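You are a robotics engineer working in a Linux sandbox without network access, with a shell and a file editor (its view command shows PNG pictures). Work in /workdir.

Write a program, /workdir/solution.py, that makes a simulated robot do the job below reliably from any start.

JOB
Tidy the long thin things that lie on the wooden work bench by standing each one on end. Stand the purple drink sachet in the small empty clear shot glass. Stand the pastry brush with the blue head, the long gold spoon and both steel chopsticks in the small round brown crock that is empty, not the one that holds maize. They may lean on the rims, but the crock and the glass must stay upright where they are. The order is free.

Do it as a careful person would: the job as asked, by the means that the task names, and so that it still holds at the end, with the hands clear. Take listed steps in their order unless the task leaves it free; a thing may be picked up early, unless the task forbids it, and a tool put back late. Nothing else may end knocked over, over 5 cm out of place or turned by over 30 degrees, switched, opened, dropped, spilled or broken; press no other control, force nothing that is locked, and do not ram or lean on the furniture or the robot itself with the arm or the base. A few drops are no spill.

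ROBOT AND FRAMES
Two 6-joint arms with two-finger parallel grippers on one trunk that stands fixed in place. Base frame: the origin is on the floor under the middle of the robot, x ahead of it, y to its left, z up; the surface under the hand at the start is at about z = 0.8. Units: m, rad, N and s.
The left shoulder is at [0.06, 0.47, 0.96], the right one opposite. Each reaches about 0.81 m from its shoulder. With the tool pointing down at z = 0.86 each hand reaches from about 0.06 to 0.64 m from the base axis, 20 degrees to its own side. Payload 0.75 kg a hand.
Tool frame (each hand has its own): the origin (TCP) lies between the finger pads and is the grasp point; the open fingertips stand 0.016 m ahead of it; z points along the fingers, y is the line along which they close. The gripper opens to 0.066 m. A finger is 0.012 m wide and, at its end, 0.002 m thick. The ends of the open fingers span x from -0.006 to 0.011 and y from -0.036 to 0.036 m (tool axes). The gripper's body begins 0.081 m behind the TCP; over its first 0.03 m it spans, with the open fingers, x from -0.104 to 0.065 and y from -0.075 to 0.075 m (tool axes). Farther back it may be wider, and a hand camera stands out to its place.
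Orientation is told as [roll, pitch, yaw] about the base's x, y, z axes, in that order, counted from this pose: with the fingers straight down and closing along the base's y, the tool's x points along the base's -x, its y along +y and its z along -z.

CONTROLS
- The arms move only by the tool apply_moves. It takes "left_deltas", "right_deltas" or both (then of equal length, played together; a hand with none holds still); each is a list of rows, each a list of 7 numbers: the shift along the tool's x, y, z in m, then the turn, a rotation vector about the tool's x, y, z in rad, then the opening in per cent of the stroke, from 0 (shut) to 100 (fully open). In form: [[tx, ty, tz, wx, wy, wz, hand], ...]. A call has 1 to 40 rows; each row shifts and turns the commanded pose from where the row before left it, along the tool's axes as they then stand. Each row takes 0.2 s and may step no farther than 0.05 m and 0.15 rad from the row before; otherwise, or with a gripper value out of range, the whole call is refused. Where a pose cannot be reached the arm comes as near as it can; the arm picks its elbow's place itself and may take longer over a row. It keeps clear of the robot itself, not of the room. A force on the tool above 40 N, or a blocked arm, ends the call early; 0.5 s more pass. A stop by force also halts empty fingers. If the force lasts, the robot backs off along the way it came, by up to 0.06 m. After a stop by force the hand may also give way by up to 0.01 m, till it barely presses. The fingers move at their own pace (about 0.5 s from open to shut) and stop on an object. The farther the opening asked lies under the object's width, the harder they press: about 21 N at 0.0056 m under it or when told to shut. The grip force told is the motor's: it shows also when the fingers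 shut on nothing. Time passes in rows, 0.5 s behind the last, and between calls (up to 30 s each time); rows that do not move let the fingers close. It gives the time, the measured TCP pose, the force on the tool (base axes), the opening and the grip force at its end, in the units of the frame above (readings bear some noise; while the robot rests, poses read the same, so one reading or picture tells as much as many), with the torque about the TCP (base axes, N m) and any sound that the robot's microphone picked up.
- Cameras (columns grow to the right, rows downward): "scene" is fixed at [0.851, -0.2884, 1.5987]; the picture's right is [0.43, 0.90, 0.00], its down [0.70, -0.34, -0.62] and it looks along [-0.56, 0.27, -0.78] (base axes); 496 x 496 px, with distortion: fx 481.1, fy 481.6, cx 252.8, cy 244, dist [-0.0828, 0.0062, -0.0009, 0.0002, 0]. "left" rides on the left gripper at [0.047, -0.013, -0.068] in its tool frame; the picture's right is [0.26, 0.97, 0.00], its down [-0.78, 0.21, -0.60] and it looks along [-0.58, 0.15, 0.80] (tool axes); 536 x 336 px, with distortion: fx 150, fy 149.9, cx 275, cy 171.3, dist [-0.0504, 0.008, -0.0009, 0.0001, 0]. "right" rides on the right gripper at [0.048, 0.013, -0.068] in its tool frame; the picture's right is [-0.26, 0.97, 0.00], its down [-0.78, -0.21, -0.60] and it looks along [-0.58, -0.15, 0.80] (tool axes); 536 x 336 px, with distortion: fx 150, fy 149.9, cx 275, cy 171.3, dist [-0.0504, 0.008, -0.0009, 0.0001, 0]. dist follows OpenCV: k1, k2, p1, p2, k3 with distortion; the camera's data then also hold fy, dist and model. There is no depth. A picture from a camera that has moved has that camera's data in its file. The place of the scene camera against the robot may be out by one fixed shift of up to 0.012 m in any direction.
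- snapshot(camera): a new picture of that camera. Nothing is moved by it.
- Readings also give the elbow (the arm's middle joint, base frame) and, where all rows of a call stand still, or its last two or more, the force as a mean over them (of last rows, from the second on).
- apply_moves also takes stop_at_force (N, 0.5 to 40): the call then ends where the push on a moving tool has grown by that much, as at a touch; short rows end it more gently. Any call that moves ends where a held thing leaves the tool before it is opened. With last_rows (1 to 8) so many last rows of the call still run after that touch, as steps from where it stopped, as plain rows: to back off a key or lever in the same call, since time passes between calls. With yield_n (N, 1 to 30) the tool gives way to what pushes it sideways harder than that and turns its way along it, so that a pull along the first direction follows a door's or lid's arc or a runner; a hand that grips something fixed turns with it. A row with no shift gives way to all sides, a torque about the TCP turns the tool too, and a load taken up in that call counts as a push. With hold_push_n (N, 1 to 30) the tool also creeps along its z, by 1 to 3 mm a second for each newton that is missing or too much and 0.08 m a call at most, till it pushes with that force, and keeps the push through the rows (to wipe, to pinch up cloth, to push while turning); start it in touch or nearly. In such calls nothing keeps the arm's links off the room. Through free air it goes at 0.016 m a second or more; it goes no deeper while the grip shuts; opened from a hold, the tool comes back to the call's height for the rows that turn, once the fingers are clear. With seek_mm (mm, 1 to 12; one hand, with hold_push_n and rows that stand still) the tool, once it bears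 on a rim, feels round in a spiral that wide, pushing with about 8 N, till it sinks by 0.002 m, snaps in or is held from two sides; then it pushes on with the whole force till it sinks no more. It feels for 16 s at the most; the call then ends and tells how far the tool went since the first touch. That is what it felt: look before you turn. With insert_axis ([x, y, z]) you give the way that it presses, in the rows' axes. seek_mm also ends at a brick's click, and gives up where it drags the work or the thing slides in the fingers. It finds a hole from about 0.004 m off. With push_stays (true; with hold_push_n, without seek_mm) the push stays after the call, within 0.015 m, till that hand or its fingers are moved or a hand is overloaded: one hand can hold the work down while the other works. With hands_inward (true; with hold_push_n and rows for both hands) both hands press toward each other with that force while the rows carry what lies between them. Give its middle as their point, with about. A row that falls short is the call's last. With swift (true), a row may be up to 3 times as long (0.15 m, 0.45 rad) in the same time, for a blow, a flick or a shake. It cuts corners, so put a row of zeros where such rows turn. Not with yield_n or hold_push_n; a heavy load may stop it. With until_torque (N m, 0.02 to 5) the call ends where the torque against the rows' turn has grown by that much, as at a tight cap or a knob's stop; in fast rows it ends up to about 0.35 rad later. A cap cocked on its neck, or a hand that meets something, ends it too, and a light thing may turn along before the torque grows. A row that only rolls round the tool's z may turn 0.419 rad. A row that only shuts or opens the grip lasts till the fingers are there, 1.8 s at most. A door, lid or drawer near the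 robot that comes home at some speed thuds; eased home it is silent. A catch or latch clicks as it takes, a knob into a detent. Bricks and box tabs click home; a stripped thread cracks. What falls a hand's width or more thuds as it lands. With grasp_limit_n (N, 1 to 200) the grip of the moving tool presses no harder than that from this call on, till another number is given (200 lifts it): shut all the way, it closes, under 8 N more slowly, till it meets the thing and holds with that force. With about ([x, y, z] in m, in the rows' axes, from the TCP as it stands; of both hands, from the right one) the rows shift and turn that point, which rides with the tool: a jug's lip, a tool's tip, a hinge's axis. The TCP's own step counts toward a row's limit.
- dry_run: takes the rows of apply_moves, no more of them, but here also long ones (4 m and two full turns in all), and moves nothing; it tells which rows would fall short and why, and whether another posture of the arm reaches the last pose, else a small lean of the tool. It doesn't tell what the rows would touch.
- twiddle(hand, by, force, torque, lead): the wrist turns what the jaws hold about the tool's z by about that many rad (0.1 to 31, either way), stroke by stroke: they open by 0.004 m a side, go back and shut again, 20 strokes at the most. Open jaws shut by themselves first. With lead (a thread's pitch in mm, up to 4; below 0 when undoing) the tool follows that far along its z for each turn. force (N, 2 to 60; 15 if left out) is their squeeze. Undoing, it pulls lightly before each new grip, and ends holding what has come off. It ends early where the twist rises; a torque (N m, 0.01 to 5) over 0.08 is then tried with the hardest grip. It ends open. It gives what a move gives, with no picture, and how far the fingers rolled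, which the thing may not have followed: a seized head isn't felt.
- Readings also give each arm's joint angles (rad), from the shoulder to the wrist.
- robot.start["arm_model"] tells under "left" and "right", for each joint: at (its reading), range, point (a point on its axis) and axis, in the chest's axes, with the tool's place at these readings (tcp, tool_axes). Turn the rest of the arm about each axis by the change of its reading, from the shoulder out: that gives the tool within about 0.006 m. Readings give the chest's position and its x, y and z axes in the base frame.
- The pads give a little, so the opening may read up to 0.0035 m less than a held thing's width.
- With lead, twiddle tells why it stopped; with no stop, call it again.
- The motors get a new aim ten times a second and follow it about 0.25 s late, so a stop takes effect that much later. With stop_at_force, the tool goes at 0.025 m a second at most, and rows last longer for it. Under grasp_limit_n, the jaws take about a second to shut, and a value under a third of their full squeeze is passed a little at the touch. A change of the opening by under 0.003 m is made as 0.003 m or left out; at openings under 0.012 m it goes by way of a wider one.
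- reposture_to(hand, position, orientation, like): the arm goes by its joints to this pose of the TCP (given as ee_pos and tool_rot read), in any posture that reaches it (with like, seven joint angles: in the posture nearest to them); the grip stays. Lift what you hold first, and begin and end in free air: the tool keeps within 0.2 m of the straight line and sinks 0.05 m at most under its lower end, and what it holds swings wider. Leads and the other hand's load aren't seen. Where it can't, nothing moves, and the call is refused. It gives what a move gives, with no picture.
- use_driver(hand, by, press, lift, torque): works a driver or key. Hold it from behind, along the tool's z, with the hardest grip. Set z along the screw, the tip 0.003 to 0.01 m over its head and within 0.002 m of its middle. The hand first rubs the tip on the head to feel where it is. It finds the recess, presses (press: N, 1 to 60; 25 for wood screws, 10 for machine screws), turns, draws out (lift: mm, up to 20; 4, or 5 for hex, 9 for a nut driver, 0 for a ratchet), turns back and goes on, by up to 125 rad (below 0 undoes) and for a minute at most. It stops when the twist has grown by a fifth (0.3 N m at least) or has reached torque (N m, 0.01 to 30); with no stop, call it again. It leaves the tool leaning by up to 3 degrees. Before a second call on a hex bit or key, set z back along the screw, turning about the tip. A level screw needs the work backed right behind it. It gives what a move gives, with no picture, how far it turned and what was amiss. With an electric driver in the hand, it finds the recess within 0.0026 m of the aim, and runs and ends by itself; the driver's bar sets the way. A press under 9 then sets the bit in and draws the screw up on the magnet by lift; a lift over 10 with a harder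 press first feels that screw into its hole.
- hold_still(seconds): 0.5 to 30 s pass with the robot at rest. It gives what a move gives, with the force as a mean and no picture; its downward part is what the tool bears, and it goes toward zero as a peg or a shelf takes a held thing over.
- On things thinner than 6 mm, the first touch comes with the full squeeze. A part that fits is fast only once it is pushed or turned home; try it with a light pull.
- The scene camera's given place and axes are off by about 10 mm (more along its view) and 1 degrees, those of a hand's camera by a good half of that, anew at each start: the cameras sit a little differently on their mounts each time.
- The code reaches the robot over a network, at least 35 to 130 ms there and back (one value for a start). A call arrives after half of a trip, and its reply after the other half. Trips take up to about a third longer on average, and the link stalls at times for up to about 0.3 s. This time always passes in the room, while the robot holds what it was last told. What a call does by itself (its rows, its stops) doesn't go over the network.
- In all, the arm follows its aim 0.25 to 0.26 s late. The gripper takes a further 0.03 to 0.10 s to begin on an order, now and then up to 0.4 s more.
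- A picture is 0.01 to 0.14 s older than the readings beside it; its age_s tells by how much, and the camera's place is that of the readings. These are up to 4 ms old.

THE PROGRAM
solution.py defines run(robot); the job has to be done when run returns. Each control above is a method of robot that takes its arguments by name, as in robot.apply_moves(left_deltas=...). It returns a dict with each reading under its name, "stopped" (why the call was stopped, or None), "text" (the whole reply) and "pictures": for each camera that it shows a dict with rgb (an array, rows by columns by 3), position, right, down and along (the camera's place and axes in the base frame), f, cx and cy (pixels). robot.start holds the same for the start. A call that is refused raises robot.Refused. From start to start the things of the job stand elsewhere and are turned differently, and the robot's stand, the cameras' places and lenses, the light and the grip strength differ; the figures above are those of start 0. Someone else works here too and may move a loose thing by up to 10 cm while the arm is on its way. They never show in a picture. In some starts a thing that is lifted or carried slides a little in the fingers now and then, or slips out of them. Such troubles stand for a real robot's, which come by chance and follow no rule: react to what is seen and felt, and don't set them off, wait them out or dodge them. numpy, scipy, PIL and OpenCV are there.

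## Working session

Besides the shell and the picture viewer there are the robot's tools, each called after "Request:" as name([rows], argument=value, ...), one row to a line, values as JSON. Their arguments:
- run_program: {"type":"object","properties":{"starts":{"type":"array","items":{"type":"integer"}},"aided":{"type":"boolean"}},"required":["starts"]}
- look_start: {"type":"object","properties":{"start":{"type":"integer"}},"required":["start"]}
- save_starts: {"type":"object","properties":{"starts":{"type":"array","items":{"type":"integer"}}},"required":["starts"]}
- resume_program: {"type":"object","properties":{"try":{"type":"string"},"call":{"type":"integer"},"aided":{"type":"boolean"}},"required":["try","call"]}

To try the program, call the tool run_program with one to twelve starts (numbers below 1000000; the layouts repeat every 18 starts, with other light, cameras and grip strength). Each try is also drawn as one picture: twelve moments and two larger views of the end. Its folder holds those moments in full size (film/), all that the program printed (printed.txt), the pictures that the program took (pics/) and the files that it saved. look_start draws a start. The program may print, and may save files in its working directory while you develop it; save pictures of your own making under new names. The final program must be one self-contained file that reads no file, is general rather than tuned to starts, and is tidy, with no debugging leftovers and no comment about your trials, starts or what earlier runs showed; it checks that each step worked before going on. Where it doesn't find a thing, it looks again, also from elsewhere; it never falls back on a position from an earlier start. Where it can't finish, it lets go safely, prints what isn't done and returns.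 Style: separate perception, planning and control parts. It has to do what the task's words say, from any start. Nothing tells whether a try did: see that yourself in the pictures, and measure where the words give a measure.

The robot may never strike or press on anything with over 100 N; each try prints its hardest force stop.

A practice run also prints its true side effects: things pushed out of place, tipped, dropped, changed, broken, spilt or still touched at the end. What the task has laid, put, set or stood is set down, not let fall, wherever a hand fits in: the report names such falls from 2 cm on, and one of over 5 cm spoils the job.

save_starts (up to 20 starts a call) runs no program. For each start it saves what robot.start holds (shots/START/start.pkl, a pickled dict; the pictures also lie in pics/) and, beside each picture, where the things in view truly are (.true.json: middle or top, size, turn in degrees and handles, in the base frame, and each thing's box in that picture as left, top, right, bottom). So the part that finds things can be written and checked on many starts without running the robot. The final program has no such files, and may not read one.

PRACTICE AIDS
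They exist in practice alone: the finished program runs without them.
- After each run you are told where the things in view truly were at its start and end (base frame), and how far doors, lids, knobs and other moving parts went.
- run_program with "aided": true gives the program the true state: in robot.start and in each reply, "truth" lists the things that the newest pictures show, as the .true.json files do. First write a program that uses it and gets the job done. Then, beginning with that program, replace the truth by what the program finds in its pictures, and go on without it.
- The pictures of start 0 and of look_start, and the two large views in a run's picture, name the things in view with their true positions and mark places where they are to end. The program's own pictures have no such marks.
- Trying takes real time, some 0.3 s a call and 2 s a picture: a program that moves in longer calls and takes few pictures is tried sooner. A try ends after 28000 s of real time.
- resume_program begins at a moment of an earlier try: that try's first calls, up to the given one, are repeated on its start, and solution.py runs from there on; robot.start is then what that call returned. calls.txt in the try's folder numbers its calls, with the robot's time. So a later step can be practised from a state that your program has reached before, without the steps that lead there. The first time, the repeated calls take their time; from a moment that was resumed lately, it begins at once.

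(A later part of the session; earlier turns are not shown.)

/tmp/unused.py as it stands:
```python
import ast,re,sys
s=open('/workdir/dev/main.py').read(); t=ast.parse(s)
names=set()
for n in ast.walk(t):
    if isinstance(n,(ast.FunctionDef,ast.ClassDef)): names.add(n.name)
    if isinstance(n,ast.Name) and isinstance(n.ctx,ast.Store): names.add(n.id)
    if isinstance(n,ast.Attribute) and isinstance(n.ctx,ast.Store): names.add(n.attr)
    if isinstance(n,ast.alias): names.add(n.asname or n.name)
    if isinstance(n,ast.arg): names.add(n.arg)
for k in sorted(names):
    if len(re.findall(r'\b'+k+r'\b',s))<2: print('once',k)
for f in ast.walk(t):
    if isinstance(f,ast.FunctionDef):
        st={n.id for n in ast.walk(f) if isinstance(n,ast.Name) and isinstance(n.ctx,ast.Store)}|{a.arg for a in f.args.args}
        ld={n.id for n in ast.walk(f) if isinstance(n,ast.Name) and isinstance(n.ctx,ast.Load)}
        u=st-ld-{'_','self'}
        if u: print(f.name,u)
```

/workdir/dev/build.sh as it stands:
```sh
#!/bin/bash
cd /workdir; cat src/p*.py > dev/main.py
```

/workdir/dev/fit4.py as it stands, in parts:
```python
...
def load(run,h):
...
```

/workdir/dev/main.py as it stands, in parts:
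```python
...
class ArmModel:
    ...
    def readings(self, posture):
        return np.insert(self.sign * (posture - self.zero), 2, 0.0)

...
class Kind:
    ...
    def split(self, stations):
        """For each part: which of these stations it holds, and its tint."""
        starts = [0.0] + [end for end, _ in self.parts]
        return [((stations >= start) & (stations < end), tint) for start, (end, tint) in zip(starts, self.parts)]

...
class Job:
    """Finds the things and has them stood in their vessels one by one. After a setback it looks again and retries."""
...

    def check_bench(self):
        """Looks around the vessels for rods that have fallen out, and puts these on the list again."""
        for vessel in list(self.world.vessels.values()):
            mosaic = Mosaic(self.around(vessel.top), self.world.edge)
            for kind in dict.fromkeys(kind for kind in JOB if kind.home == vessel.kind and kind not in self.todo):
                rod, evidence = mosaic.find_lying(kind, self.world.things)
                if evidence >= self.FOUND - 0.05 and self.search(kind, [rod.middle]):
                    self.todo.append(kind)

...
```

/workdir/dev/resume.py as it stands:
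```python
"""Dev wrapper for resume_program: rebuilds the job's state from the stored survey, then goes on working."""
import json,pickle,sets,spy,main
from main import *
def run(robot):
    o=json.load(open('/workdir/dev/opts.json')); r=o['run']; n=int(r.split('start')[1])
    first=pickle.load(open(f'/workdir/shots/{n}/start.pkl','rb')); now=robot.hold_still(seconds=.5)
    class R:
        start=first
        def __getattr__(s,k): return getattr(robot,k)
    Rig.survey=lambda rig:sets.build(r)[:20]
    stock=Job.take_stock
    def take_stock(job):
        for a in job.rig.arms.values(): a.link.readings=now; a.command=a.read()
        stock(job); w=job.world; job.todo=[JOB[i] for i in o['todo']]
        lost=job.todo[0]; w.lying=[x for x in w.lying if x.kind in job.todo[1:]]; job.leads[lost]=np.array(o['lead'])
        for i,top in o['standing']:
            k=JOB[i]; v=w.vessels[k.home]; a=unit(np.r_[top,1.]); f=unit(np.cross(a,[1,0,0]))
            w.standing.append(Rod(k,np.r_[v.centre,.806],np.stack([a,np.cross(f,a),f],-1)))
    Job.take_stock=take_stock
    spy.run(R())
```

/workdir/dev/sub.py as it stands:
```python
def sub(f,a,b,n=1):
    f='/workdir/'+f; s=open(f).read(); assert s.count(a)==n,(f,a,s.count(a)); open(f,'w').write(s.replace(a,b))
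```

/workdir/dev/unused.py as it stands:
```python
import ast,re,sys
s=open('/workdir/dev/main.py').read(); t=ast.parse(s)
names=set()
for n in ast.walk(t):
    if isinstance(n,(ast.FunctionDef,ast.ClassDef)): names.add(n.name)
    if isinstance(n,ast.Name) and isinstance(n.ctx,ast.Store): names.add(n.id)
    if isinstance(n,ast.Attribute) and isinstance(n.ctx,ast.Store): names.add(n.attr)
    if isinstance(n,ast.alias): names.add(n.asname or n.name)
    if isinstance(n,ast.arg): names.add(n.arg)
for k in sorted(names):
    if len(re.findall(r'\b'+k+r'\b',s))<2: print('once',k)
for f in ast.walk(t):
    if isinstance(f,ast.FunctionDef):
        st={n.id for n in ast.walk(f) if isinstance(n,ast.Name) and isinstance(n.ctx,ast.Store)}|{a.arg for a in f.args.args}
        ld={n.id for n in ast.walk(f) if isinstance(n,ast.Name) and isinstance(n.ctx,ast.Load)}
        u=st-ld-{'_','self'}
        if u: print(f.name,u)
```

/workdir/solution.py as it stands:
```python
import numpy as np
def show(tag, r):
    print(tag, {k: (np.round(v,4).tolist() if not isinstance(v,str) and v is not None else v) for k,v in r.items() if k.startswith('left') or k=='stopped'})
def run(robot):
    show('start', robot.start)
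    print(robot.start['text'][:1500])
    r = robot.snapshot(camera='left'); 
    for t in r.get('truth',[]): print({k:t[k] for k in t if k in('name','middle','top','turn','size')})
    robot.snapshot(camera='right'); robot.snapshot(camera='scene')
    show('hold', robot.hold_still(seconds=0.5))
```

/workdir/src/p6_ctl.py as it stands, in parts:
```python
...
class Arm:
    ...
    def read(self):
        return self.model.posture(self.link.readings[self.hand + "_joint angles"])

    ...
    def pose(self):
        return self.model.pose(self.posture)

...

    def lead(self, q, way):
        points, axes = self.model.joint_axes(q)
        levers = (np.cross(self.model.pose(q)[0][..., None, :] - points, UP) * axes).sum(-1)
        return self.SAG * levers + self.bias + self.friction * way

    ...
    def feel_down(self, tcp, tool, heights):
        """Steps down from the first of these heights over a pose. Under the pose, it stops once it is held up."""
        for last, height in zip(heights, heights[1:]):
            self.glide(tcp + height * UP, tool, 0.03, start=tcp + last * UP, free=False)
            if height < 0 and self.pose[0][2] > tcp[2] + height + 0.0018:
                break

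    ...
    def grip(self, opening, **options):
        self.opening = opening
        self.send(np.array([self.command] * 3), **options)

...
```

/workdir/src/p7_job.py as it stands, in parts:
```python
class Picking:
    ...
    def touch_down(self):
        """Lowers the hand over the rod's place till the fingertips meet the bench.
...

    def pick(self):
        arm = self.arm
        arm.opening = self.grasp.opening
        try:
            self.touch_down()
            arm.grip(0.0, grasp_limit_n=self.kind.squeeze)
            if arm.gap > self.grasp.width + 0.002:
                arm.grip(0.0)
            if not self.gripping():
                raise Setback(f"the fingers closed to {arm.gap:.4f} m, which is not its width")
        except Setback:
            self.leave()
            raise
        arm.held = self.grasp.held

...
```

```bash
cd /workdir && cat > dev/t_press.py <<'E'
import sys,glob,pickle; sys.path.insert(0,'dev')
import numpy as np
class U(pickle.Unpickler):
    def find_class(s,m,n):
        if m in('main','spy'):
            return type(n,(),{'__setstate__':lambda s,d:None,'__init__':lambda s,*a:None,'__hash__':lambda s:id(s)})
        return super().find_class(m,n)
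rows=[]
for f in sorted(glob.glob('runs/03[368]*/log.pkl')+glob.glob('runs/02[3678]*/log.pkl')):
    try: st,log,X=U(open(f,'rb')).load()
    except Exception as e: print(f,e); continue
    for i,(n,k,d) in enumerate(log):
        if 'grasp_limit_n' in k:
            h='left' if 'left_deltas' in k else 'right'
            j=i-1
            while log[j][0]=='apply_moves': j-=1
            seq=log[j+1:i+1]
            fz=[e[2][h+'_ft_force'][2] for e in seq]; z=[e[2][h+'_ee_pos'][2] for e in seq]
            rows.append((d[h+'_joint angles'][3],f[5:17],k['grasp_limit_n'],np.round(fz).astype(int).tolist(),np.round((np.array(z)-z[-1])*1000,1).tolist(),d.get(h+'_mean force',[0,0,0])[2]))
rows.sort()
print(len(rows))
mx=np.array([max(r[3]) for r in rows]); print(np.percentile(mx,[10,50,90,100]))
for r in rows:
    if max(r[3])>22 or r[0]>2.15: print(*r)
E
python dev/t_press.py
```

```text
113
[10.  14.  22.8 31. ]
2.032 023_start104 20.0 [6, 12, 19, 24, 1, 0] [8.3, -0.2, -0.3, -0.4, -0.2, 0.0] -0.05
2.098 023_start308 20.0 [7, 7, 17, 24, 2, 0] [10.8, 0.6, 0.0, 0.0, -0.1, 0.0] -0.63
2.169 023_start104 20.0 [6, 5, 6, 14, -1, -1] [10.5, 12.0, 0.7, -0.1, -0.1, 0.0] -1.43
2.182 023_start308 20.0 [6, 6, 14, 18, -1, 0] [11.0, 1.1, -0.8, -0.9, -0.6, 0.0] -1.02
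2.185 033_start506 20.0 [6, -6, 6, 11, 15, -4, 0] [12.9, 13.0, 2.6, -0.2, -0.3, 0.0, 0.0] -1.73
2.201 026_start406 20.0 [7, 6, 17, -4, 0] [11.8, 0.0, -0.4, -0.2, 0.0] -0.97
2.213 026_start408 20.0 [7, 7, 6, 12, 20, 2, 0] [13.2, 3.0, 0.2, -0.2, -0.3, -0.1, 0.0] 0.21
2.218 036_start606 20.0 [7, 7, 17, 24, 27, 4, 2] [11.9, 0.7, 0.0, -0.2, -0.3, 0.1, 0.0] 3.0
2.225 033_start508 20.0 [6, 7, 16, -2, 0] [10.3, 0.4, 0.1, 0.2, 0.0] -1.93
2.231 023_start104 20.0 [7, 14, 20, -3, 0] [10.3, -0.2, -0.3, -0.1, 0.0] -1.82
2.276 036_start611 20.0 [8, 9, 22, 28, 2, 0] [9.0, -0.3, -0.4, -0.8, -0.7, 0.0] -0.91
2.283 036_start611 20.0 [7, 7, 14, -5, -1] [12.1, 1.0, -0.1, 0.0, 0.0] -2.5
2.29 036_start604 20.0 [7, 10, 20, -2, 0] [9.4, 0.1, 0.0, 0.0, 0.0] -1.66
2.32 027_start408 20.0 [5, 6, 9, 15, 0, 0] [10.5, 0.3, -0.4, -0.4, 0.0, 0.0] -0.06
2.325 036_start606 20.0 [7, 7, 16, 19, -1, 0] [12.8, 0.1, 0.0, 0.0, 0.1, 0.0] -0.38
2.36 036_start611 20.0 [8, -10, 7, 18, 31, 1, -1] [9.7, 12.9, 0.2, 0.0, -0.2, 0.1, 0.0] -1.16
2.363 023_start8/l 20.0 [6, 6, 11, -3, 0] [10.2, 1.4, 0.0, 0.0, 0.0] -1.7
2.386 033_start508 20.0 [8, -8, -9, 13, 19, -4, 0] [9.4, 11.9, 11.8, 0.1, 0.1, 0.2, 0.0] -1.83
2.388 023_start104 20.0 [7, 8, 18, -6, 1] [11.6, 0.4, -0.1, 0.0, 0.0] -1.87
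2.388 026_start406 20.0 [7, 8, 15, -4, 0] [11.2, 1.2, -0.2, -0.1, 0.0] -2.3
2.405 038_start626 20.0 [7, -10, 6, 19, 28, -2, -1] [9.3, 12.6, 0.1, -0.4, -0.7, -0.2, 0.0] -0.27
2.407 023_start104 20.0 [5, -6, 7, 22, 30, 2, -1] [10.4, 12.1, 0.4, -0.2, -0.3, 0.2, 0.0] 0.2
2.409 023_start14/ 20.0 [6, -11, 8, 19, 24, -3, 1] [10.2, 13.3, 0.8, -0.4, -0.5, 0.0, 0.0] -1.32
2.409 036_start607 20.0 [7, 9, 26, 0, 1] [11.3, 0.2, 0.1, 0.0, 0.0] -0.81
2.412 033_start500 20.0 [7, 7, 19, 30, 2, 2] [10.5, 0.3, -0.3, -0.5, 0.0, 0.0] 2.47
2.414 038_start643 20.0 [6, -7, 13, 24, 2, 0] [10.1, 10.7, 0.1, 0.0, -0.1, 0.0] -0.02
2.417 036_start608 20.0 [6, 7, 19, 23, 2, 2] [10.8, 1.1, -0.3, -0.4, -0.1, 0.0] 1.1
```

```bash
cd /workdir && cat >> dev/t_press.py <<'E'
free=[f for r in rows for f,z in zip(r[3],r[4]) if z>1.5]; print('free',len(free),np.percentile(free,[50,90,99,100]))
print('z where force>15:',np.percentile([z for r in rows for f,z in zip(r[3],r[4]) if f>15],[0,50,90,100]))
E
python dev/t_press.py | tail -2; cat runs/041_start710/printed.txt | cut -c1-250 | head -30; cat runs/041_start710/solution.py | head -40
```

```text
free 166 [6. 7. 8. 8.]
z where force>15: [-0.9  -0.2   0.04  0.2 ]
[0.5618, -0.0503, 0.8255] [0.246, -0.424, 0.483] 0.0499 [2.5, 1.6, 7.2] [([0.556, -0.045, 0.804], 173.0, 0)]
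[0.5621, -0.0513, 0.824] [0.241, -0.422, 0.484] 0.0386 [-6.5, -5.1, 5.1] [([0.555, -0.043, 0.804], 174.0, 0)]
[0.5623, -0.0519, 0.8234] [0.241, -0.42, 0.484] 0.03 [-12.2, -8.1, 2.8] [([0.552, -0.045, 0.804], -173.0, 0)]
[0.562, -0.0522, 0.8227] [0.245, -0.42, 0.48] 0.0226 [-17.1, -11.6, 3.9] [([0.553, -0.048, 0.804], -153.0, 0)]
[0.5619, -0.0517, 0.823] [0.245, -0.421, 0.478] 0.0207 [2.2, 2.9, 5.3] [([0.553, -0.047, 0.804], -153.0, 1)]
def run(robot):
    def show(r): print(r["right_ee_pos"], r["right_tool_rot"], r["right_opening"], r["right_ft_force"], [(t["centre"], t["yaw"], t.get("tilt")) for t in r.get("truth", []) if "sachet" in t["name"]])
    robot.snapshot(camera="right")
    r = robot.hold_still(seconds=0.5); show(r)
    op = 100 * r["right_opening"] / 0.066
    for k in (0.8, 0.6, 0.45, 0.3):
        show(robot.apply_moves(right_deltas=[[0, 0, 0, 0, 0, 0, op * k]] * 3, grasp_limit_n=10)); robot.snapshot(camera="right")
```

```bash
cd /workdir && cat src/p3_world.py; cat runs/039_start710/printed.txt; cat dev/t_710.py
```

```text
# ----------------------------------------------------------------------------------------------------------------
# The things of the job, and what is known about where they are
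# ----------------------------------------------------------------------------------------------------------------

@dataclass(frozen=True)
class VesselKind:
    """A round vessel: its radii at some heights over the bench, and how the tones step at its outline and mouth."""
    name: str
    heights: tuple
    outer: tuple
    inner: tuple
    floor: float
    mouth: tuple
    shade: tuple
    mouth_shade: tuple
    clear: bool

    @property
    def height(self):
        return self.heights[-1]


CROCK = VesselKind("crock", heights=(0.0, 0.02, 0.04, 0.06, 0.075, 0.09, 0.101),
                   outer=(0.036, 0.053, 0.059, 0.057, 0.053, 0.045, 0.044),
                   inner=(0.028, 0.045, 0.052, 0.05, 0.046, 0.036, 0.037), floor=0.005, mouth=(0.037, 0.094),
                   shade=(1.0, -2.0, 0.0), mouth_shade=(1.5, 0.5, -1.0), clear=False)
GLASS = VesselKind("shot glass", heights=(0.0, 0.057), outer=(0.019, 0.0235), inner=(0.014, 0.0205), floor=0.008,
                   mouth=(0.023, 0.057), shade=(13.0, 6.0, 0.0), mouth_shade=(13.0, 6.0, 0.0), clear=True)


@dataclass(frozen=True)
class Kind:
    """A long thing. Stations are measured from its foot, the end that it is to stand on.

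    Each part has the station where it ends and a tint: weights under which its tones exceed the bench's by one or more.
    It is stood with the given lean; a steel tip skids unless it is set all but upright, right on floor and rim.
    """
    name: str
    stations: tuple
    half_widths: tuple
    thickness: float
    parts: tuple
    grips: tuple
    squeeze: float
    home: VesselKind
    lean: float
    reversible: bool
    skids: bool = False

    @property
    def length(self):
        return self.stations[-1]

    @property
    def marks(self):
        """The stations at which its outline is looked for."""
        return np.linspace(0.002, self.length - 0.002, round(self.length / 0.004))

    def split(self, stations):
        """For each part: which of these stations it holds, and its tint."""
        starts = [0.0] + [end for end, _ in self.parts]
        return [((stations >= start) & (stations < end), tint) for start, (end, tint) in zip(starts, self.parts)]

    def half_width(self, station):
        return np.interp(station, self.stations, self.half_widths)

    def cloud(self):
        """Middles of balls as wide as its thickness that fill it (along, across, out of its face)."""
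        radius = self.thickness / 2
        points = []
        for station in np.linspace(radius, self.length - radius, round(self.length / 0.006)):
            side = max(self.half_width(station) - radius, 0.0)
            points += [(station, across, 0.0) for across in np.linspace(-side, side, 1 + int(side / 0.003))]
        return np.array(points)


SACHET = Kind("drink sachet", stations=(0.0, 0.125), half_widths=(0.011, 0.011), thickness=0.008,
              parts=((0.125, (0, 0, 4)),), grips=(0.09, 0.1, 0.11),
              squeeze=10.0, home=GLASS, lean=0.26, reversible=True)
BRUSH = Kind("pastry brush", stations=(0.0, 0.058, 0.059, 0.095, 0.206),
             half_widths=(0.018, 0.018, 0.0125, 0.009, 0.0085), thickness=0.011,
             parts=((0.058, (0, 0, 2.5)), (0.206, None)), grips=(0.14, 0.155, 0.17, 0.185),
             squeeze=20.0, home=CROCK, lean=0.16, reversible=False)
SPOON = Kind("long spoon", stations=(0.0, 0.005, 0.012, 0.025, 0.038, 0.045, 0.05, 0.211),
             half_widths=(0.003, 0.012, 0.017, 0.02, 0.017, 0.012, 0.0035, 0.0035), thickness=0.005,
             parts=((0.05, None), (0.211, (0, -15, 0))), grips=(0.14, 0.155, 0.17, 0.185),
             squeeze=20.0, home=CROCK, lean=0.21, reversible=False)
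CHOPSTICK = Kind("steel chopstick", stations=(0.0, 0.224), half_widths=(0.003, 0.003), thickness=0.003,
                 parts=((0.224, (0, 0, 10)),), grips=(0.14, 0.155, 0.17, 0.185, 0.2),
                 squeeze=20.0, home=CROCK, lean=0.078, reversible=True, skids=True)
JOB = (SACHET, BRUSH, SPOON, CHOPSTICK, CHOPSTICK)


@dataclass(eq=False)
class Rod:
    """A long thing at a place. The columns of `axes` run along it from the foot, across it and out of its face."""
    kind: Kind
    foot: np.ndarray
    axes: np.ndarray

    @classmethod
    def lying(cls, kind, place):
        """Flat on the bench, with its middle's x and y and its bearing given. Also for a batch of these."""
        along = heading(place[..., 2])
        middle = place * [1, 1, 0] + (BENCH_Z + kind.thickness / 2) * UP
        return cls(kind, middle - along * kind.length / 2, np.stack([along, np.cross(UP, along), 0 * along + UP], -1))

    @property
    def place(self):
        return np.r_[self.middle[:2], np.arctan2(self.axes[1, 0], self.axes[0, 0])]

    @property
    def middle(self):
        return self.at(self.kind.length / 2)

    @property
    def rimward(self):
        """The level direction in which a standing rod leans."""
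        return unit(self.axes[:, 0] * [1, 1, 0])

    @property
    def sway(self):
        """How far from here a standing rod's top may be: the more it leans, the farther it slides along the rim."""
        return 0.025 + 0.45 * self.kind.length * np.linalg.norm(self.axes[:2, 0])

    def at(self, station):
        return self.foot + np.multiply.outer(station, self.axes[:, 0])

    def at_height(self, z):
        return self.at((z - self.foot[2]) / self.axes[2, 0])

    def shifted(self, shift):
        return Rod(self.kind, self.foot + shift, self.axes)

    def reversed(self):
        return Rod(self.kind, self.at(self.kind.length), self.axes * [-1, -1, 1])

    def placed(self, origin, axes):
        """This rod, given in a frame, in the base frame."""
        return Rod(self.kind, origin + axes @ self.foot, axes @ self.axes)

    def seen_from(self, origin, axes):
        return Rod(self.kind, (self.foot - origin) @ axes, axes.T @ self.axes)

    def cloud(self):
        return self.foot + self.kind.cloud() @ self.axes.T

    def distance(self, points):
        """About how far points are from its surface."""
        along, across, out = np.moveaxis((points - self.foot) @ self.axes, -1, 0)
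        radius = self.kind.thickness / 2
        nearest = np.clip(along, radius, self.kind.length - radius)
        beside = np.maximum(np.abs(across) - np.maximum(self.kind.half_width(nearest) - radius, 0.0), 0.0)
        return np.sqrt((along - nearest) ** 2 + beside ** 2 + out ** 2) - radius


@dataclass(eq=False)
class Vessel:
    kind: VesselKind
    centre: np.ndarray

    @property
    def top(self):
        """The middle of its rim."""
        return np.r_[self.centre, BENCH_Z + self.kind.height]

    def polar(self, points):
        return np.hypot(points[..., 0] - self.centre[0], points[..., 1] - self.centre[1]), points[..., 2] - BENCH_Z

    def distance(self, points):
        """About how far points are from it, taken as a solid."""
        radius, height = self.polar(points)
        beside = radius - np.interp(height, self.kind.heights, self.kind.outer)
        over = height - self.kind.height
        return np.hypot(np.maximum(beside, 0.0), np.maximum(over, 0.0)) + np.minimum(np.maximum(beside, over), 0.0)

    def room(self, points):
        """How far points in it or over it are from its wall."""
        radius, height = self.polar(points)
        beside = np.interp(height, self.kind.heights, self.kind.inner) - radius
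        over = height - self.kind.height
        return np.where(over > 0, np.hypot(np.maximum(beside, 0.0), over), beside)


class Clutter:
    """The other things on the bench, as a map of heights."""

    CELL = 0.006
    X = np.arange(0.24, 0.86, CELL)
    Y = np.arange(-0.72, 0.72, CELL)
    Z = np.arange(BENCH_Z + CELL / 2, 1.14, CELL)

    def __init__(self, heights):
        self.heights = heights
        free = self.Z > heights[..., None]
        self.field = ((ndimage.distance_transform_edt(free) - 0.5) * self.CELL).astype(np.float32)

    def distance(self, points):
        cells = np.rint((points - [self.X[0], self.Y[0], self.Z[0]]) / self.CELL).astype(int)
        inside = np.clip(cells, 0, np.array(self.field.shape) - 1)
        beyond = np.linalg.norm(cells - inside, axis=-1) * self.CELL
        return np.hypot(np.maximum(self.field[inside[..., 0], inside[..., 1], inside[..., 2]], 0.0), beyond)


def overhang(edge, points):
    """How far points lie out over the bench's front edge, whose x is given as a polynomial of y."""
    return np.polyval(edge, points[..., 1]) - points[..., 0]


@dataclass
class World:
    """What is known of the bench and its front edge.

    `standing` holds the poses in which rods stand in the vessels, or may stand, and which the hands keep clear of.
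    """
    clutter: Clutter
    edge: np.ndarray = None
    vessels: dict = field(default_factory=dict)
    lying: list = field(default_factory=list)
    standing: list = field(default_factory=list)

    @property
    def things(self):
        return [*self.vessels.values(), *self.lying, *self.standing]
Setback with the drink sachet: the fingers closed to 0.0000 m, which is not its width.
Setback with the drink sachet: the fingers closed to 0.0000 m, which is not its width.
Setback with the drink sachet: the fingers closed to 0.0000 m, which is not its width.
Setback with the drink sachet: no way was found to take it and stand it.
Setback with the drink sachet: no way was found to take it and stand it.
Setback with the drink sachet: no way was found to take it and stand it.
Setback with the drink sachet: no way was found to take it and stand it.
Setback with the drink sachet: no way was found to take it and stand it.
Setback with the drink sachet: no way was found to take it and stand it.
Setback with the drink sachet: no way was found to take it and stand it.
Setback with the drink sachet: no way was found to take it and stand it.
Setback with the drink sachet: no way was found to take it and stand it.
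Not done: a drink sachet doesn't stand in the shot glass.
from sets import *
import time
def world(run):
    f='/tmp/w_%s.pkl'%run
    pics=build(run); n=int(run.split('start')[1]); start=pickle.load(open(f'/workdir/shots/{n}/start.pkl','rb'))
    job=Job(Fake(start)); job.rig.survey=lambda:pics[:20]; job.take_stock(); return job,pics
def show(g): return '%s side%+d tilt%.0f st%.0f roll%.1f skew%.2f op%.0f cost%.2f'%(g.hand[0],-np.sign(g.held.axes[0,0]),np.degrees(np.arcsin(-g.held.axes[2,0])),1000*g.station,g.roll,g.skew,1000*g.opening,g.cost)
if __name__=='__main__':
    job,pics=world('039_start710'); W=job.world; P=job.rig.planner
    print({h:np.degrees(v[:6]) for h,v in job.rig.calibration.values.items()},[v.centre for v in W.vessels.values()])
    r=W.lying[0]; print(r.place,show(P.pick_and_place(r).grasp)); W.lying.remove(r); rods=[]
    for a in (21,25,29):
        r,e=Mosaic(pics[a:a+3],W.edge).find_lying(SACHET,W.things); W.lying.append(r); job.map_clutter(); W.lying.remove(r); rods.append(r.place)
        t0=time.time(); s=P.shift(r); print(r.place,'%.2f'%e,P.pick_and_place(r) is not None,s and (show(s[0]),s[1],s[0].pose[0]),'%.0fs'%(time.time()-t0))
        pin=P.pinches(r); print(len(pin),[show(g) for g in pin[:3]],'level',[show(g) for g in pin if not g.roll][:3])
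    s=pickle.load(open('/workdir/shots/710/start.pkl','rb'))
    pickle.dump((dict(arm=s['arm_model'],chest=(np.array(s['chest position']),np.array(s['chest axes'])),edge=W.edge,heights=W.clutter.heights,vessels=[(v.kind.name,v.centre) for v in W.vessels.values()],rods=[(t.kind.name,t.place) for t in W.lying]),rods),open('/tmp/w710.pkl','wb'))
```

```bash
cd /workdir && cat > /tmp/e.py <<'E'
import sys; sys.path.insert(0,'dev')
from sub import sub
sub('src/p7_job.py','''    def pick(self):
        arm = self.arm
        arm.opening = self.grasp.opening
        try:
            self.touch_down()
            arm.grip(0.0, grasp_limit_n=self.kind.squeeze)
            if arm.gap > self.grasp.width + 0.002:
                arm.grip(0.0)
            if not''','''    def close(self):
        """Shuts the fingers on the rod: in steps where it has to turn, or the hand to sink, before they hold it."""
        arm, grasp = self.arm, self.grasp
        steps = np.arange(grasp.opening, grasp.width - 0.003, -0.008)[1:] if grasp.roll or grasp.skew else []
        for opening in [*steps, 0.0]:
            arm.grip(opening, grasp_limit_n=self.kind.squeeze)
        if arm.gap > grasp.width + 0.002:
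            arm.grip(0.0)

    def pick(self):
        arm = self.arm
        arm.opening = self.grasp.opening
        try:
            self.touch_down()
            self.close()
            if not''')
sub('src/p6_ctl.py','''    def lead(self, q, way):''','''    @property
    def support(self):
        """The upward force on the hand, with the joints' friction in it."""
        return self.link.readings[self.hand + "_ft_force"][2]

    def lead(self, q, way):''')
sub('src/p6_ctl.py','''            if height < 0 and self.pose[0][2] > tcp[2] + height + 0.0018:''','''            if height < 0 and (self.pose[0][2] > tcp[2] + height + 0.0018 or self.support > 15.0):''')
E
python /tmp/e.py && sh dev/build.sh && cat dev/opts.json && cp dev/stub.py solution.py && python - <<'E'
import sys,glob,pickle; sys.path.insert(0,'dev')
import numpy as np
exec(open('dev/t_press.py').read().split('rows=[]')[0])
# force in free descent while lowering rods (all downward moves that end in free air, any posture)
out=[]
for f in sorted(glob.glob('runs/03[368]*/log.pkl')):
    st,log,X=U(open(f,'rb')).load(); last={}
    for i,(n,k,d) in enumerate(log):
        if n!='apply_moves' or 'refused' in d: continue
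        h='left' if 'left_deltas' in k else 'right'; z=d[h+'_ee_pos'][2]
        if h in last and z<last[h]-.02 and d[h+'_grip_force']>3: out.append((d[h+'_ft_force'][2],d[h+'_joint angles'][3]))
        last[h]=z
out=np.array(out); print(len(out),np.percentile(out[:,0],[0,50,90,99,100]))
E
```

```text
{}
131 [1.3  5.4  6.5  7.54 7.8 ]
```

Request:
run_program(starts=[710,719,717], aided=true)

```text
start 710: the program ran to its end; ended at 406 s after 184 calls; force stops 0; side effects: none; picture: runs/043_start710/film.png
truly, at the start (base frame, m): drink sachet middle [0.518, -0.139, 0.804], turned 172.0 degrees; shot top [0.583, 0.01, 0.808], turned -8.0 degrees; pastry brush middle [0.483, -0.284, 0.806], turned 160.0 degrees; long spoon middle [0.501, 0.462, 0.802], turned 144.0 degrees; steel chopstick middle [0.488, -0.165, 0.802], turned 0.0 degrees; steel chopstick middle [0.51, 0.3, 0.802], turned -180.0 degrees; small crock middle [0.443, 0.029, 0.851], turned -128.0 degrees; small glass middle [0.584, 0.01, 0.828], turned -8.0 degrees; rice wine bowl middle [0.68, 0.192, 0.823], turned 90.0 degrees; soybean measuring cup middle [0.685, 0.32, 0.85], turned -90.0 degrees; steel cup middle [0.705, 0.06, 0.839], turned 90.0 degrees; tea cup middle [0.725, -0.03, 0.833], turned 90.0 degrees
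truly, at the end (base frame, m): drink sachet middle [0.571, -0.003, 0.867], turned -128.0 degrees; shot top [0.583, 0.01, 0.808], turned -8.0 degrees; pastry brush middle [0.444, -0.005, 0.907], turned 89.0 degrees; crock top [0.443, 0.029, 0.805], turned -128.0 degrees; long spoon middle [0.452, 0.063, 0.909], turned -103.0 degrees; steel chopstick middle [0.478, 0.038, 0.917], turned -158.0 degrees; steel chopstick middle [0.408, 0.036, 0.917], turned 159.0 degrees
truly, parts that move: hand vacuum power button slides from 0 (shut) to 2 (open) mm: -0 at the start, -0 to -0 on the way, -0 at the end
cal 1 cr0.50/0.13 gl0.37/0.11 sa0.82 br0.55 sp0.64 ch0.76 ch0.52
[45] sache r+1 t20 s110 l15 b-120 w180 A0.68 g19.5 H0.63,5 H0.63,4 H0.58,4 S0.60,22deg
[68] brush r+1 t-15 s140 l9 b-90 w180 A0.65 g16.0 H0.77,2 H0.74,1 S0.79,13deg
[93] spoon l-1 t20 s140 l12 b75 w180 A0.59 g7.0 H0.72,0 H0.85,3 S0.82,12deg
[116] chops l-1 t0 s155 l4 b165 w160 A0.78 g4.7 H0.63,2 H0.80,1 S0.71,5deg
[140] chops r-1 t30 s200 l4 b15 w40 A0.83 g4.7 H0.67,5 H0.68,4 H0.65,10 S0.74,5deg br0.02 sp0.07 ch0.15 sa0.06Done: each thing was seen to stand in its vessel.
cpu 93

start 719: the program ran to its end; ended at 460 s after 201 calls; force stops 0; side effects: none; picture: runs/043_start719/film.png
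truly, at the start (base frame, m): drink sachet middle [0.48, -0.18, 0.804], turned -180.0 degrees; shot top [0.516, -0.109, 0.808], turned 59.0 degrees; pastry brush middle [0.39, -0.357, 0.806], turned 67.0 degrees; long spoon middle [0.393, 0.345, 0.802], turned -27.0 degrees; steel chopstick middle [0.467, -0.226, 0.802], turned 172.0 degrees; steel chopstick middle [0.421, 0.13, 0.802], turned 2.0 degrees; small crock middle [0.477, 0.013, 0.851], turned -14.0 degrees; small glass middle [0.517, -0.108, 0.828], turned 59.0 degrees; stone mortar middle [0.665, -0.22, 0.843], turned 90.0 degrees; rice wine bowl middle [0.63, 0.142, 0.823], turned 90.0 degrees; tea cup middle [0.675, -0.08, 0.833], turned 90.0 degrees; steel cup middle [0.655, 0.01, 0.839], turned 90.0 degrees; garlic clove middle [0.604, -0.375, 0.81], turned 90.0 degrees
truly, at the end (base frame, m): drink sachet middle [0.519, -0.091, 0.867], turned 76.0 degrees; shot top [0.516, -0.108, 0.808], turned 58.0 degrees; pastry brush middle [0.509, 0.024, 0.906], turned -169.0 degrees; crock top [0.477, 0.013, 0.805], turned -14.0 degrees; long spoon middle [0.441, 0.015, 0.908], turned -6.0 degrees; steel chopstick middle [0.471, -0.024, 0.916], turned -108.0 degrees; steel chopstick middle [0.47, 0.047, 0.917], turned -101.0 degrees; hand vacuum power button middle [0.456, 0.8, 0.897], slid to -0.0 (shut 0.0, open 0.002); garlic clove middle [0.604, -0.375, 0.81], turned 90.0 degrees
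truly, parts that move: hand vacuum power button slides from 0 (shut) to 2 (open) mm: -0 at the start, -0 to -0 on the way, -0 at the end
cal 1 cr0.49/0.12 gl0.36/0.09 sa0.81 br0.56 sp0.62 ch0.93 ch0.77
[45] sache r+1 t10 s100 l15 b75 w0 A0.59 g19.9 H0.67,2 H0.62,10 S0.60,22deg
[68] brush r+1 t0 s185 l9 b15 w0 A0.72 g16.9 H0.61,10 H0.55,1 H0.56,2 H0.63,12 S0.70,14deg
[96] spoon l-1 t0 s185 l12 b180 w180 A0.76 g7.0 H0.55,5 H0.60,4 H0.59,2 S0.58,14deg
[123] chops l-1 t0 s170 l4 b105 w160 A0.81 g4.7 H0.67,1 H0.77,3 S0.75,4deg
[146] chops r+1 t0 s170 l4 b-90 w160 A0.70 g4.7 H0.74,1 H0.83,0 S0.53,9deg br0.02 sp0.29 sp0.26 sp0.12 ch0.14 sa0.02Done: each thing was seen to stand in its vessel.
cpu 109

start 717: the program ran to its end; ended at 406 s after 187 calls; force stops 0; side effects: none; picture: runs/043_start717/film.png
truly, at the start (base frame, m): drink sachet middle [0.48, -0.18, 0.804], turned -180.0 degrees; shot top [0.488, -0.128, 0.808], turned -5.0 degrees; pastry brush middle [0.447, -0.419, 0.806], turned 45.0 degrees; long spoon middle [0.455, 0.422, 0.802], turned 91.0 degrees; steel chopstick middle [0.466, -0.281, 0.802], turned -180.0 degrees; steel chopstick middle [0.424, 0.209, 0.802], turned -25.0 degrees; small crock middle [0.464, -0.007, 0.851], turned -92.0 degrees; small glass middle [0.489, -0.128, 0.828], turned -5.0 degrees; rice wine bowl middle [0.63, 0.142, 0.823], turned 90.0 degrees; stone mortar middle [0.665, -0.22, 0.843], turned 90.0 degrees; garlic clove middle [0.604, -0.375, 0.81], turned 90.0 degrees; steel cup middle [0.655, 0.01, 0.839], turned 90.0 degrees; side dish plate middle [0.62, -0.375, 0.81], turned 90.0 degrees; garlic clove middle [0.628, -0.375, 0.81], turned 90.0 degrees; soybean measuring cup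 middle [0.635, 0.27, 0.85], turned -90.0 degrees; tea cup middle [0.675, -0.08, 0.833], turned 90.0 degrees
truly, at the end (base frame, m): drink sachet middle [0.486, -0.112, 0.868], turned 98.0 degrees; shot top [0.488, -0.128, 0.808], turned -5.0 degrees; pastry brush middle [0.495, 0.003, 0.908], turned -165.0 degrees; crock top [0.464, -0.007, 0.805], turned -92.0 degrees; long spoon middle [0.427, -0.003, 0.908], turned 5.0 degrees; steel chopstick middle [0.461, -0.045, 0.917], turned -99.0 degrees; steel chopstick middle [0.463, 0.031, 0.917], turned -92.0 degrees; garlic clove middle [0.604, -0.375, 0.81], turned 90.0 degrees
truly, parts that move: hand vacuum power button slides from 0 (shut) to 2 (open) mm: -0 at the start, -0 to -0 on the way, -0 at the end
cal 1 cr0.53/0.12 gl0.31/0.11 sa0.86 br0.68 sp0.72 ch1.05 ch0.83
[45] sache r+1 t10 s100 l15 b90 w0 A0.66 g19.8 H0.55,3 H0.56,4 H0.55,1 S0.72,19deg
[68] brush r+1 t10 s170 l9 b15 w0 A0.76 g16.4 H0.48,1 H0.58,15 S0.55,8deg
[90] spoon l+1 t20 s140 l12 b165 w180 A0.62 g7.0 H0.35,3 H0.34,6 H0.37,3 H0.33,3 H0.55,2 S0.64,13deg
[121] chops l-1 t0 s185 l4 b90 w160 A0.79 g4.7 H0.69,1 H0.61,3 S0.60,4deg
[146] chops r+1 t0 s185 l4 b-90 w160 A0.78 g4.7 H0.57,4 H0.48,5 H0.38,3 S0.65,6deg br0.15 sp0.11 ch0.13 sa0.18Done: each thing was seen to stand in its vessel.
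cpu 86
```

```bash
cd /workdir && sed -n 44,75p runs/039_start710/calls.txt | awk '{printf "%s:%s:%s  ", $1,$2,substr($4,1,4)} END{print ""}'; echo '{"run":"039_start710","todo":[0],"lead":[0.518,-0.139,0.804],"standing":[]}' > dev/opts.json; sed -i 's/w.lying=\[x for x in w.lying if x.kind in job.todo\[1:\]\]/w.lying=[x for x in w.lying if x.kind!=lost and x.kind not in [JOB[i] for i,_ in o["standing"]]]/' dev/resume.py; printf "import sys; sys.path.insert(0,'/workdir/dev')\nfrom resume import run\n" > solution.py; python - <<'E'
import re
s=open('/workdir/dev/resume.py').read()
if 'check_bench' not in s:
    s=s.replace("    Job.take_stock=take_stock\n","    Job.take_stock=take_stock; Job.check_bench=lambda job:None\n"); open('/workdir/dev/resume.py','w').write(s)
E
```

```text
44:76.9:snap  45:81.7:appl  46:117.2:appl  47:121.1:appl  48:121.1:snap  49:122.5:appl  50:123.6:appl  51:124.6:appl  52:125.5:appl  53:126.5:appl  54:127.2:appl  55:131.0:appl  56:133.6:appl  57:135.3:appl  58:139.1:appl  59:141.1:appl  60:141.1:snap  61:143.8:appl  62:143.8:snap  63:146.6:appl  64:146.6:snap  65:158.6:appl  66:158.7:snap  67:160.0:appl  68:161.2:appl  69:162.1:appl  70:166.5:appl  71:168.3:appl  72:170.0:appl  73:175.5:appl  74:175.5:snap  75:178.2:appl  
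```

Request:
resume_program(try="039_start710", call=57, aided=true)

```text
start 710: the program ran to its end; ended at 270 s after 55 calls; force stops 0; side effects: none; picture: runs/044_start710/film.png
truly, at the start (base frame, m): drink sachet middle [0.518, -0.139, 0.804], turned 172.0 degrees; shot top [0.583, 0.01, 0.808], turned -8.0 degrees; pastry brush middle [0.483, -0.284, 0.806], turned 160.0 degrees; long spoon middle [0.501, 0.462, 0.802], turned 144.0 degrees; steel chopstick middle [0.488, -0.165, 0.802], turned 0.0 degrees; steel chopstick middle [0.51, 0.3, 0.802], turned -180.0 degrees; small crock middle [0.443, 0.029, 0.851], turned -128.0 degrees; small glass middle [0.584, 0.01, 0.828], turned -8.0 degrees; rice wine bowl middle [0.68, 0.192, 0.823], turned 90.0 degrees; soybean measuring cup middle [0.685, 0.32, 0.85], turned -90.0 degrees; steel cup middle [0.705, 0.06, 0.839], turned 90.0 degrees; tea cup middle [0.725, -0.03, 0.833], turned 90.0 degrees
truly, at the end (base frame, m): drink sachet middle [0.59, 0.026, 0.867], turned 67.0 degrees; shot top [0.583, 0.011, 0.808], turned -8.0 degrees; pastry brush middle [0.483, -0.284, 0.806], turned 160.0 degrees; crock top [0.443, 0.029, 0.805], turned -128.0 degrees; long spoon middle [0.501, 0.462, 0.802], turned 144.0 degrees; steel chopstick middle [0.488, -0.165, 0.802], turned 0.0 degrees; steel chopstick middle [0.51, 0.3, 0.802], turned -180.0 degrees
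truly, parts that move: hand vacuum power button slides from 0 (shut) to 2 (open) mm: -0 at the start, -0 to -0 on the way, -0 at the end
cal 1 cr0.50/0.13 gl0.38/0.11 sa0.82 br0.56 sp0.64 ch0.76 ch0.52 sa0.78
[9] shift achet -1 t40 r-0.2 k0.00 s25 [-45. -78.] A0.60 g19.5Setback with the drink sachet: it was hemmed in, and had to be laid elsewhere first.
 sa0.78
[30] sache r+1 t0 s100 l15 b90 w21 A0.60 g19.9 H0.56,1 H0.58,2 S0.63,23degDone: each thing was seen to stand in its vessel.
cpu 65
```

```bash
cd /workdir && echo '{}' > dev/opts.json && cp dev/main.py solution.py && cp solution.py dev/solution_045.py && awk 'length>120' solution.py; python dev/unused.py; python -c "
for s in (800,801,802,803,804,805,806,807,808,809,810,811): print(s%18,end=' ')"
```

```text
8 9 10 11 12 13 14 15 16 17 0 1 
```

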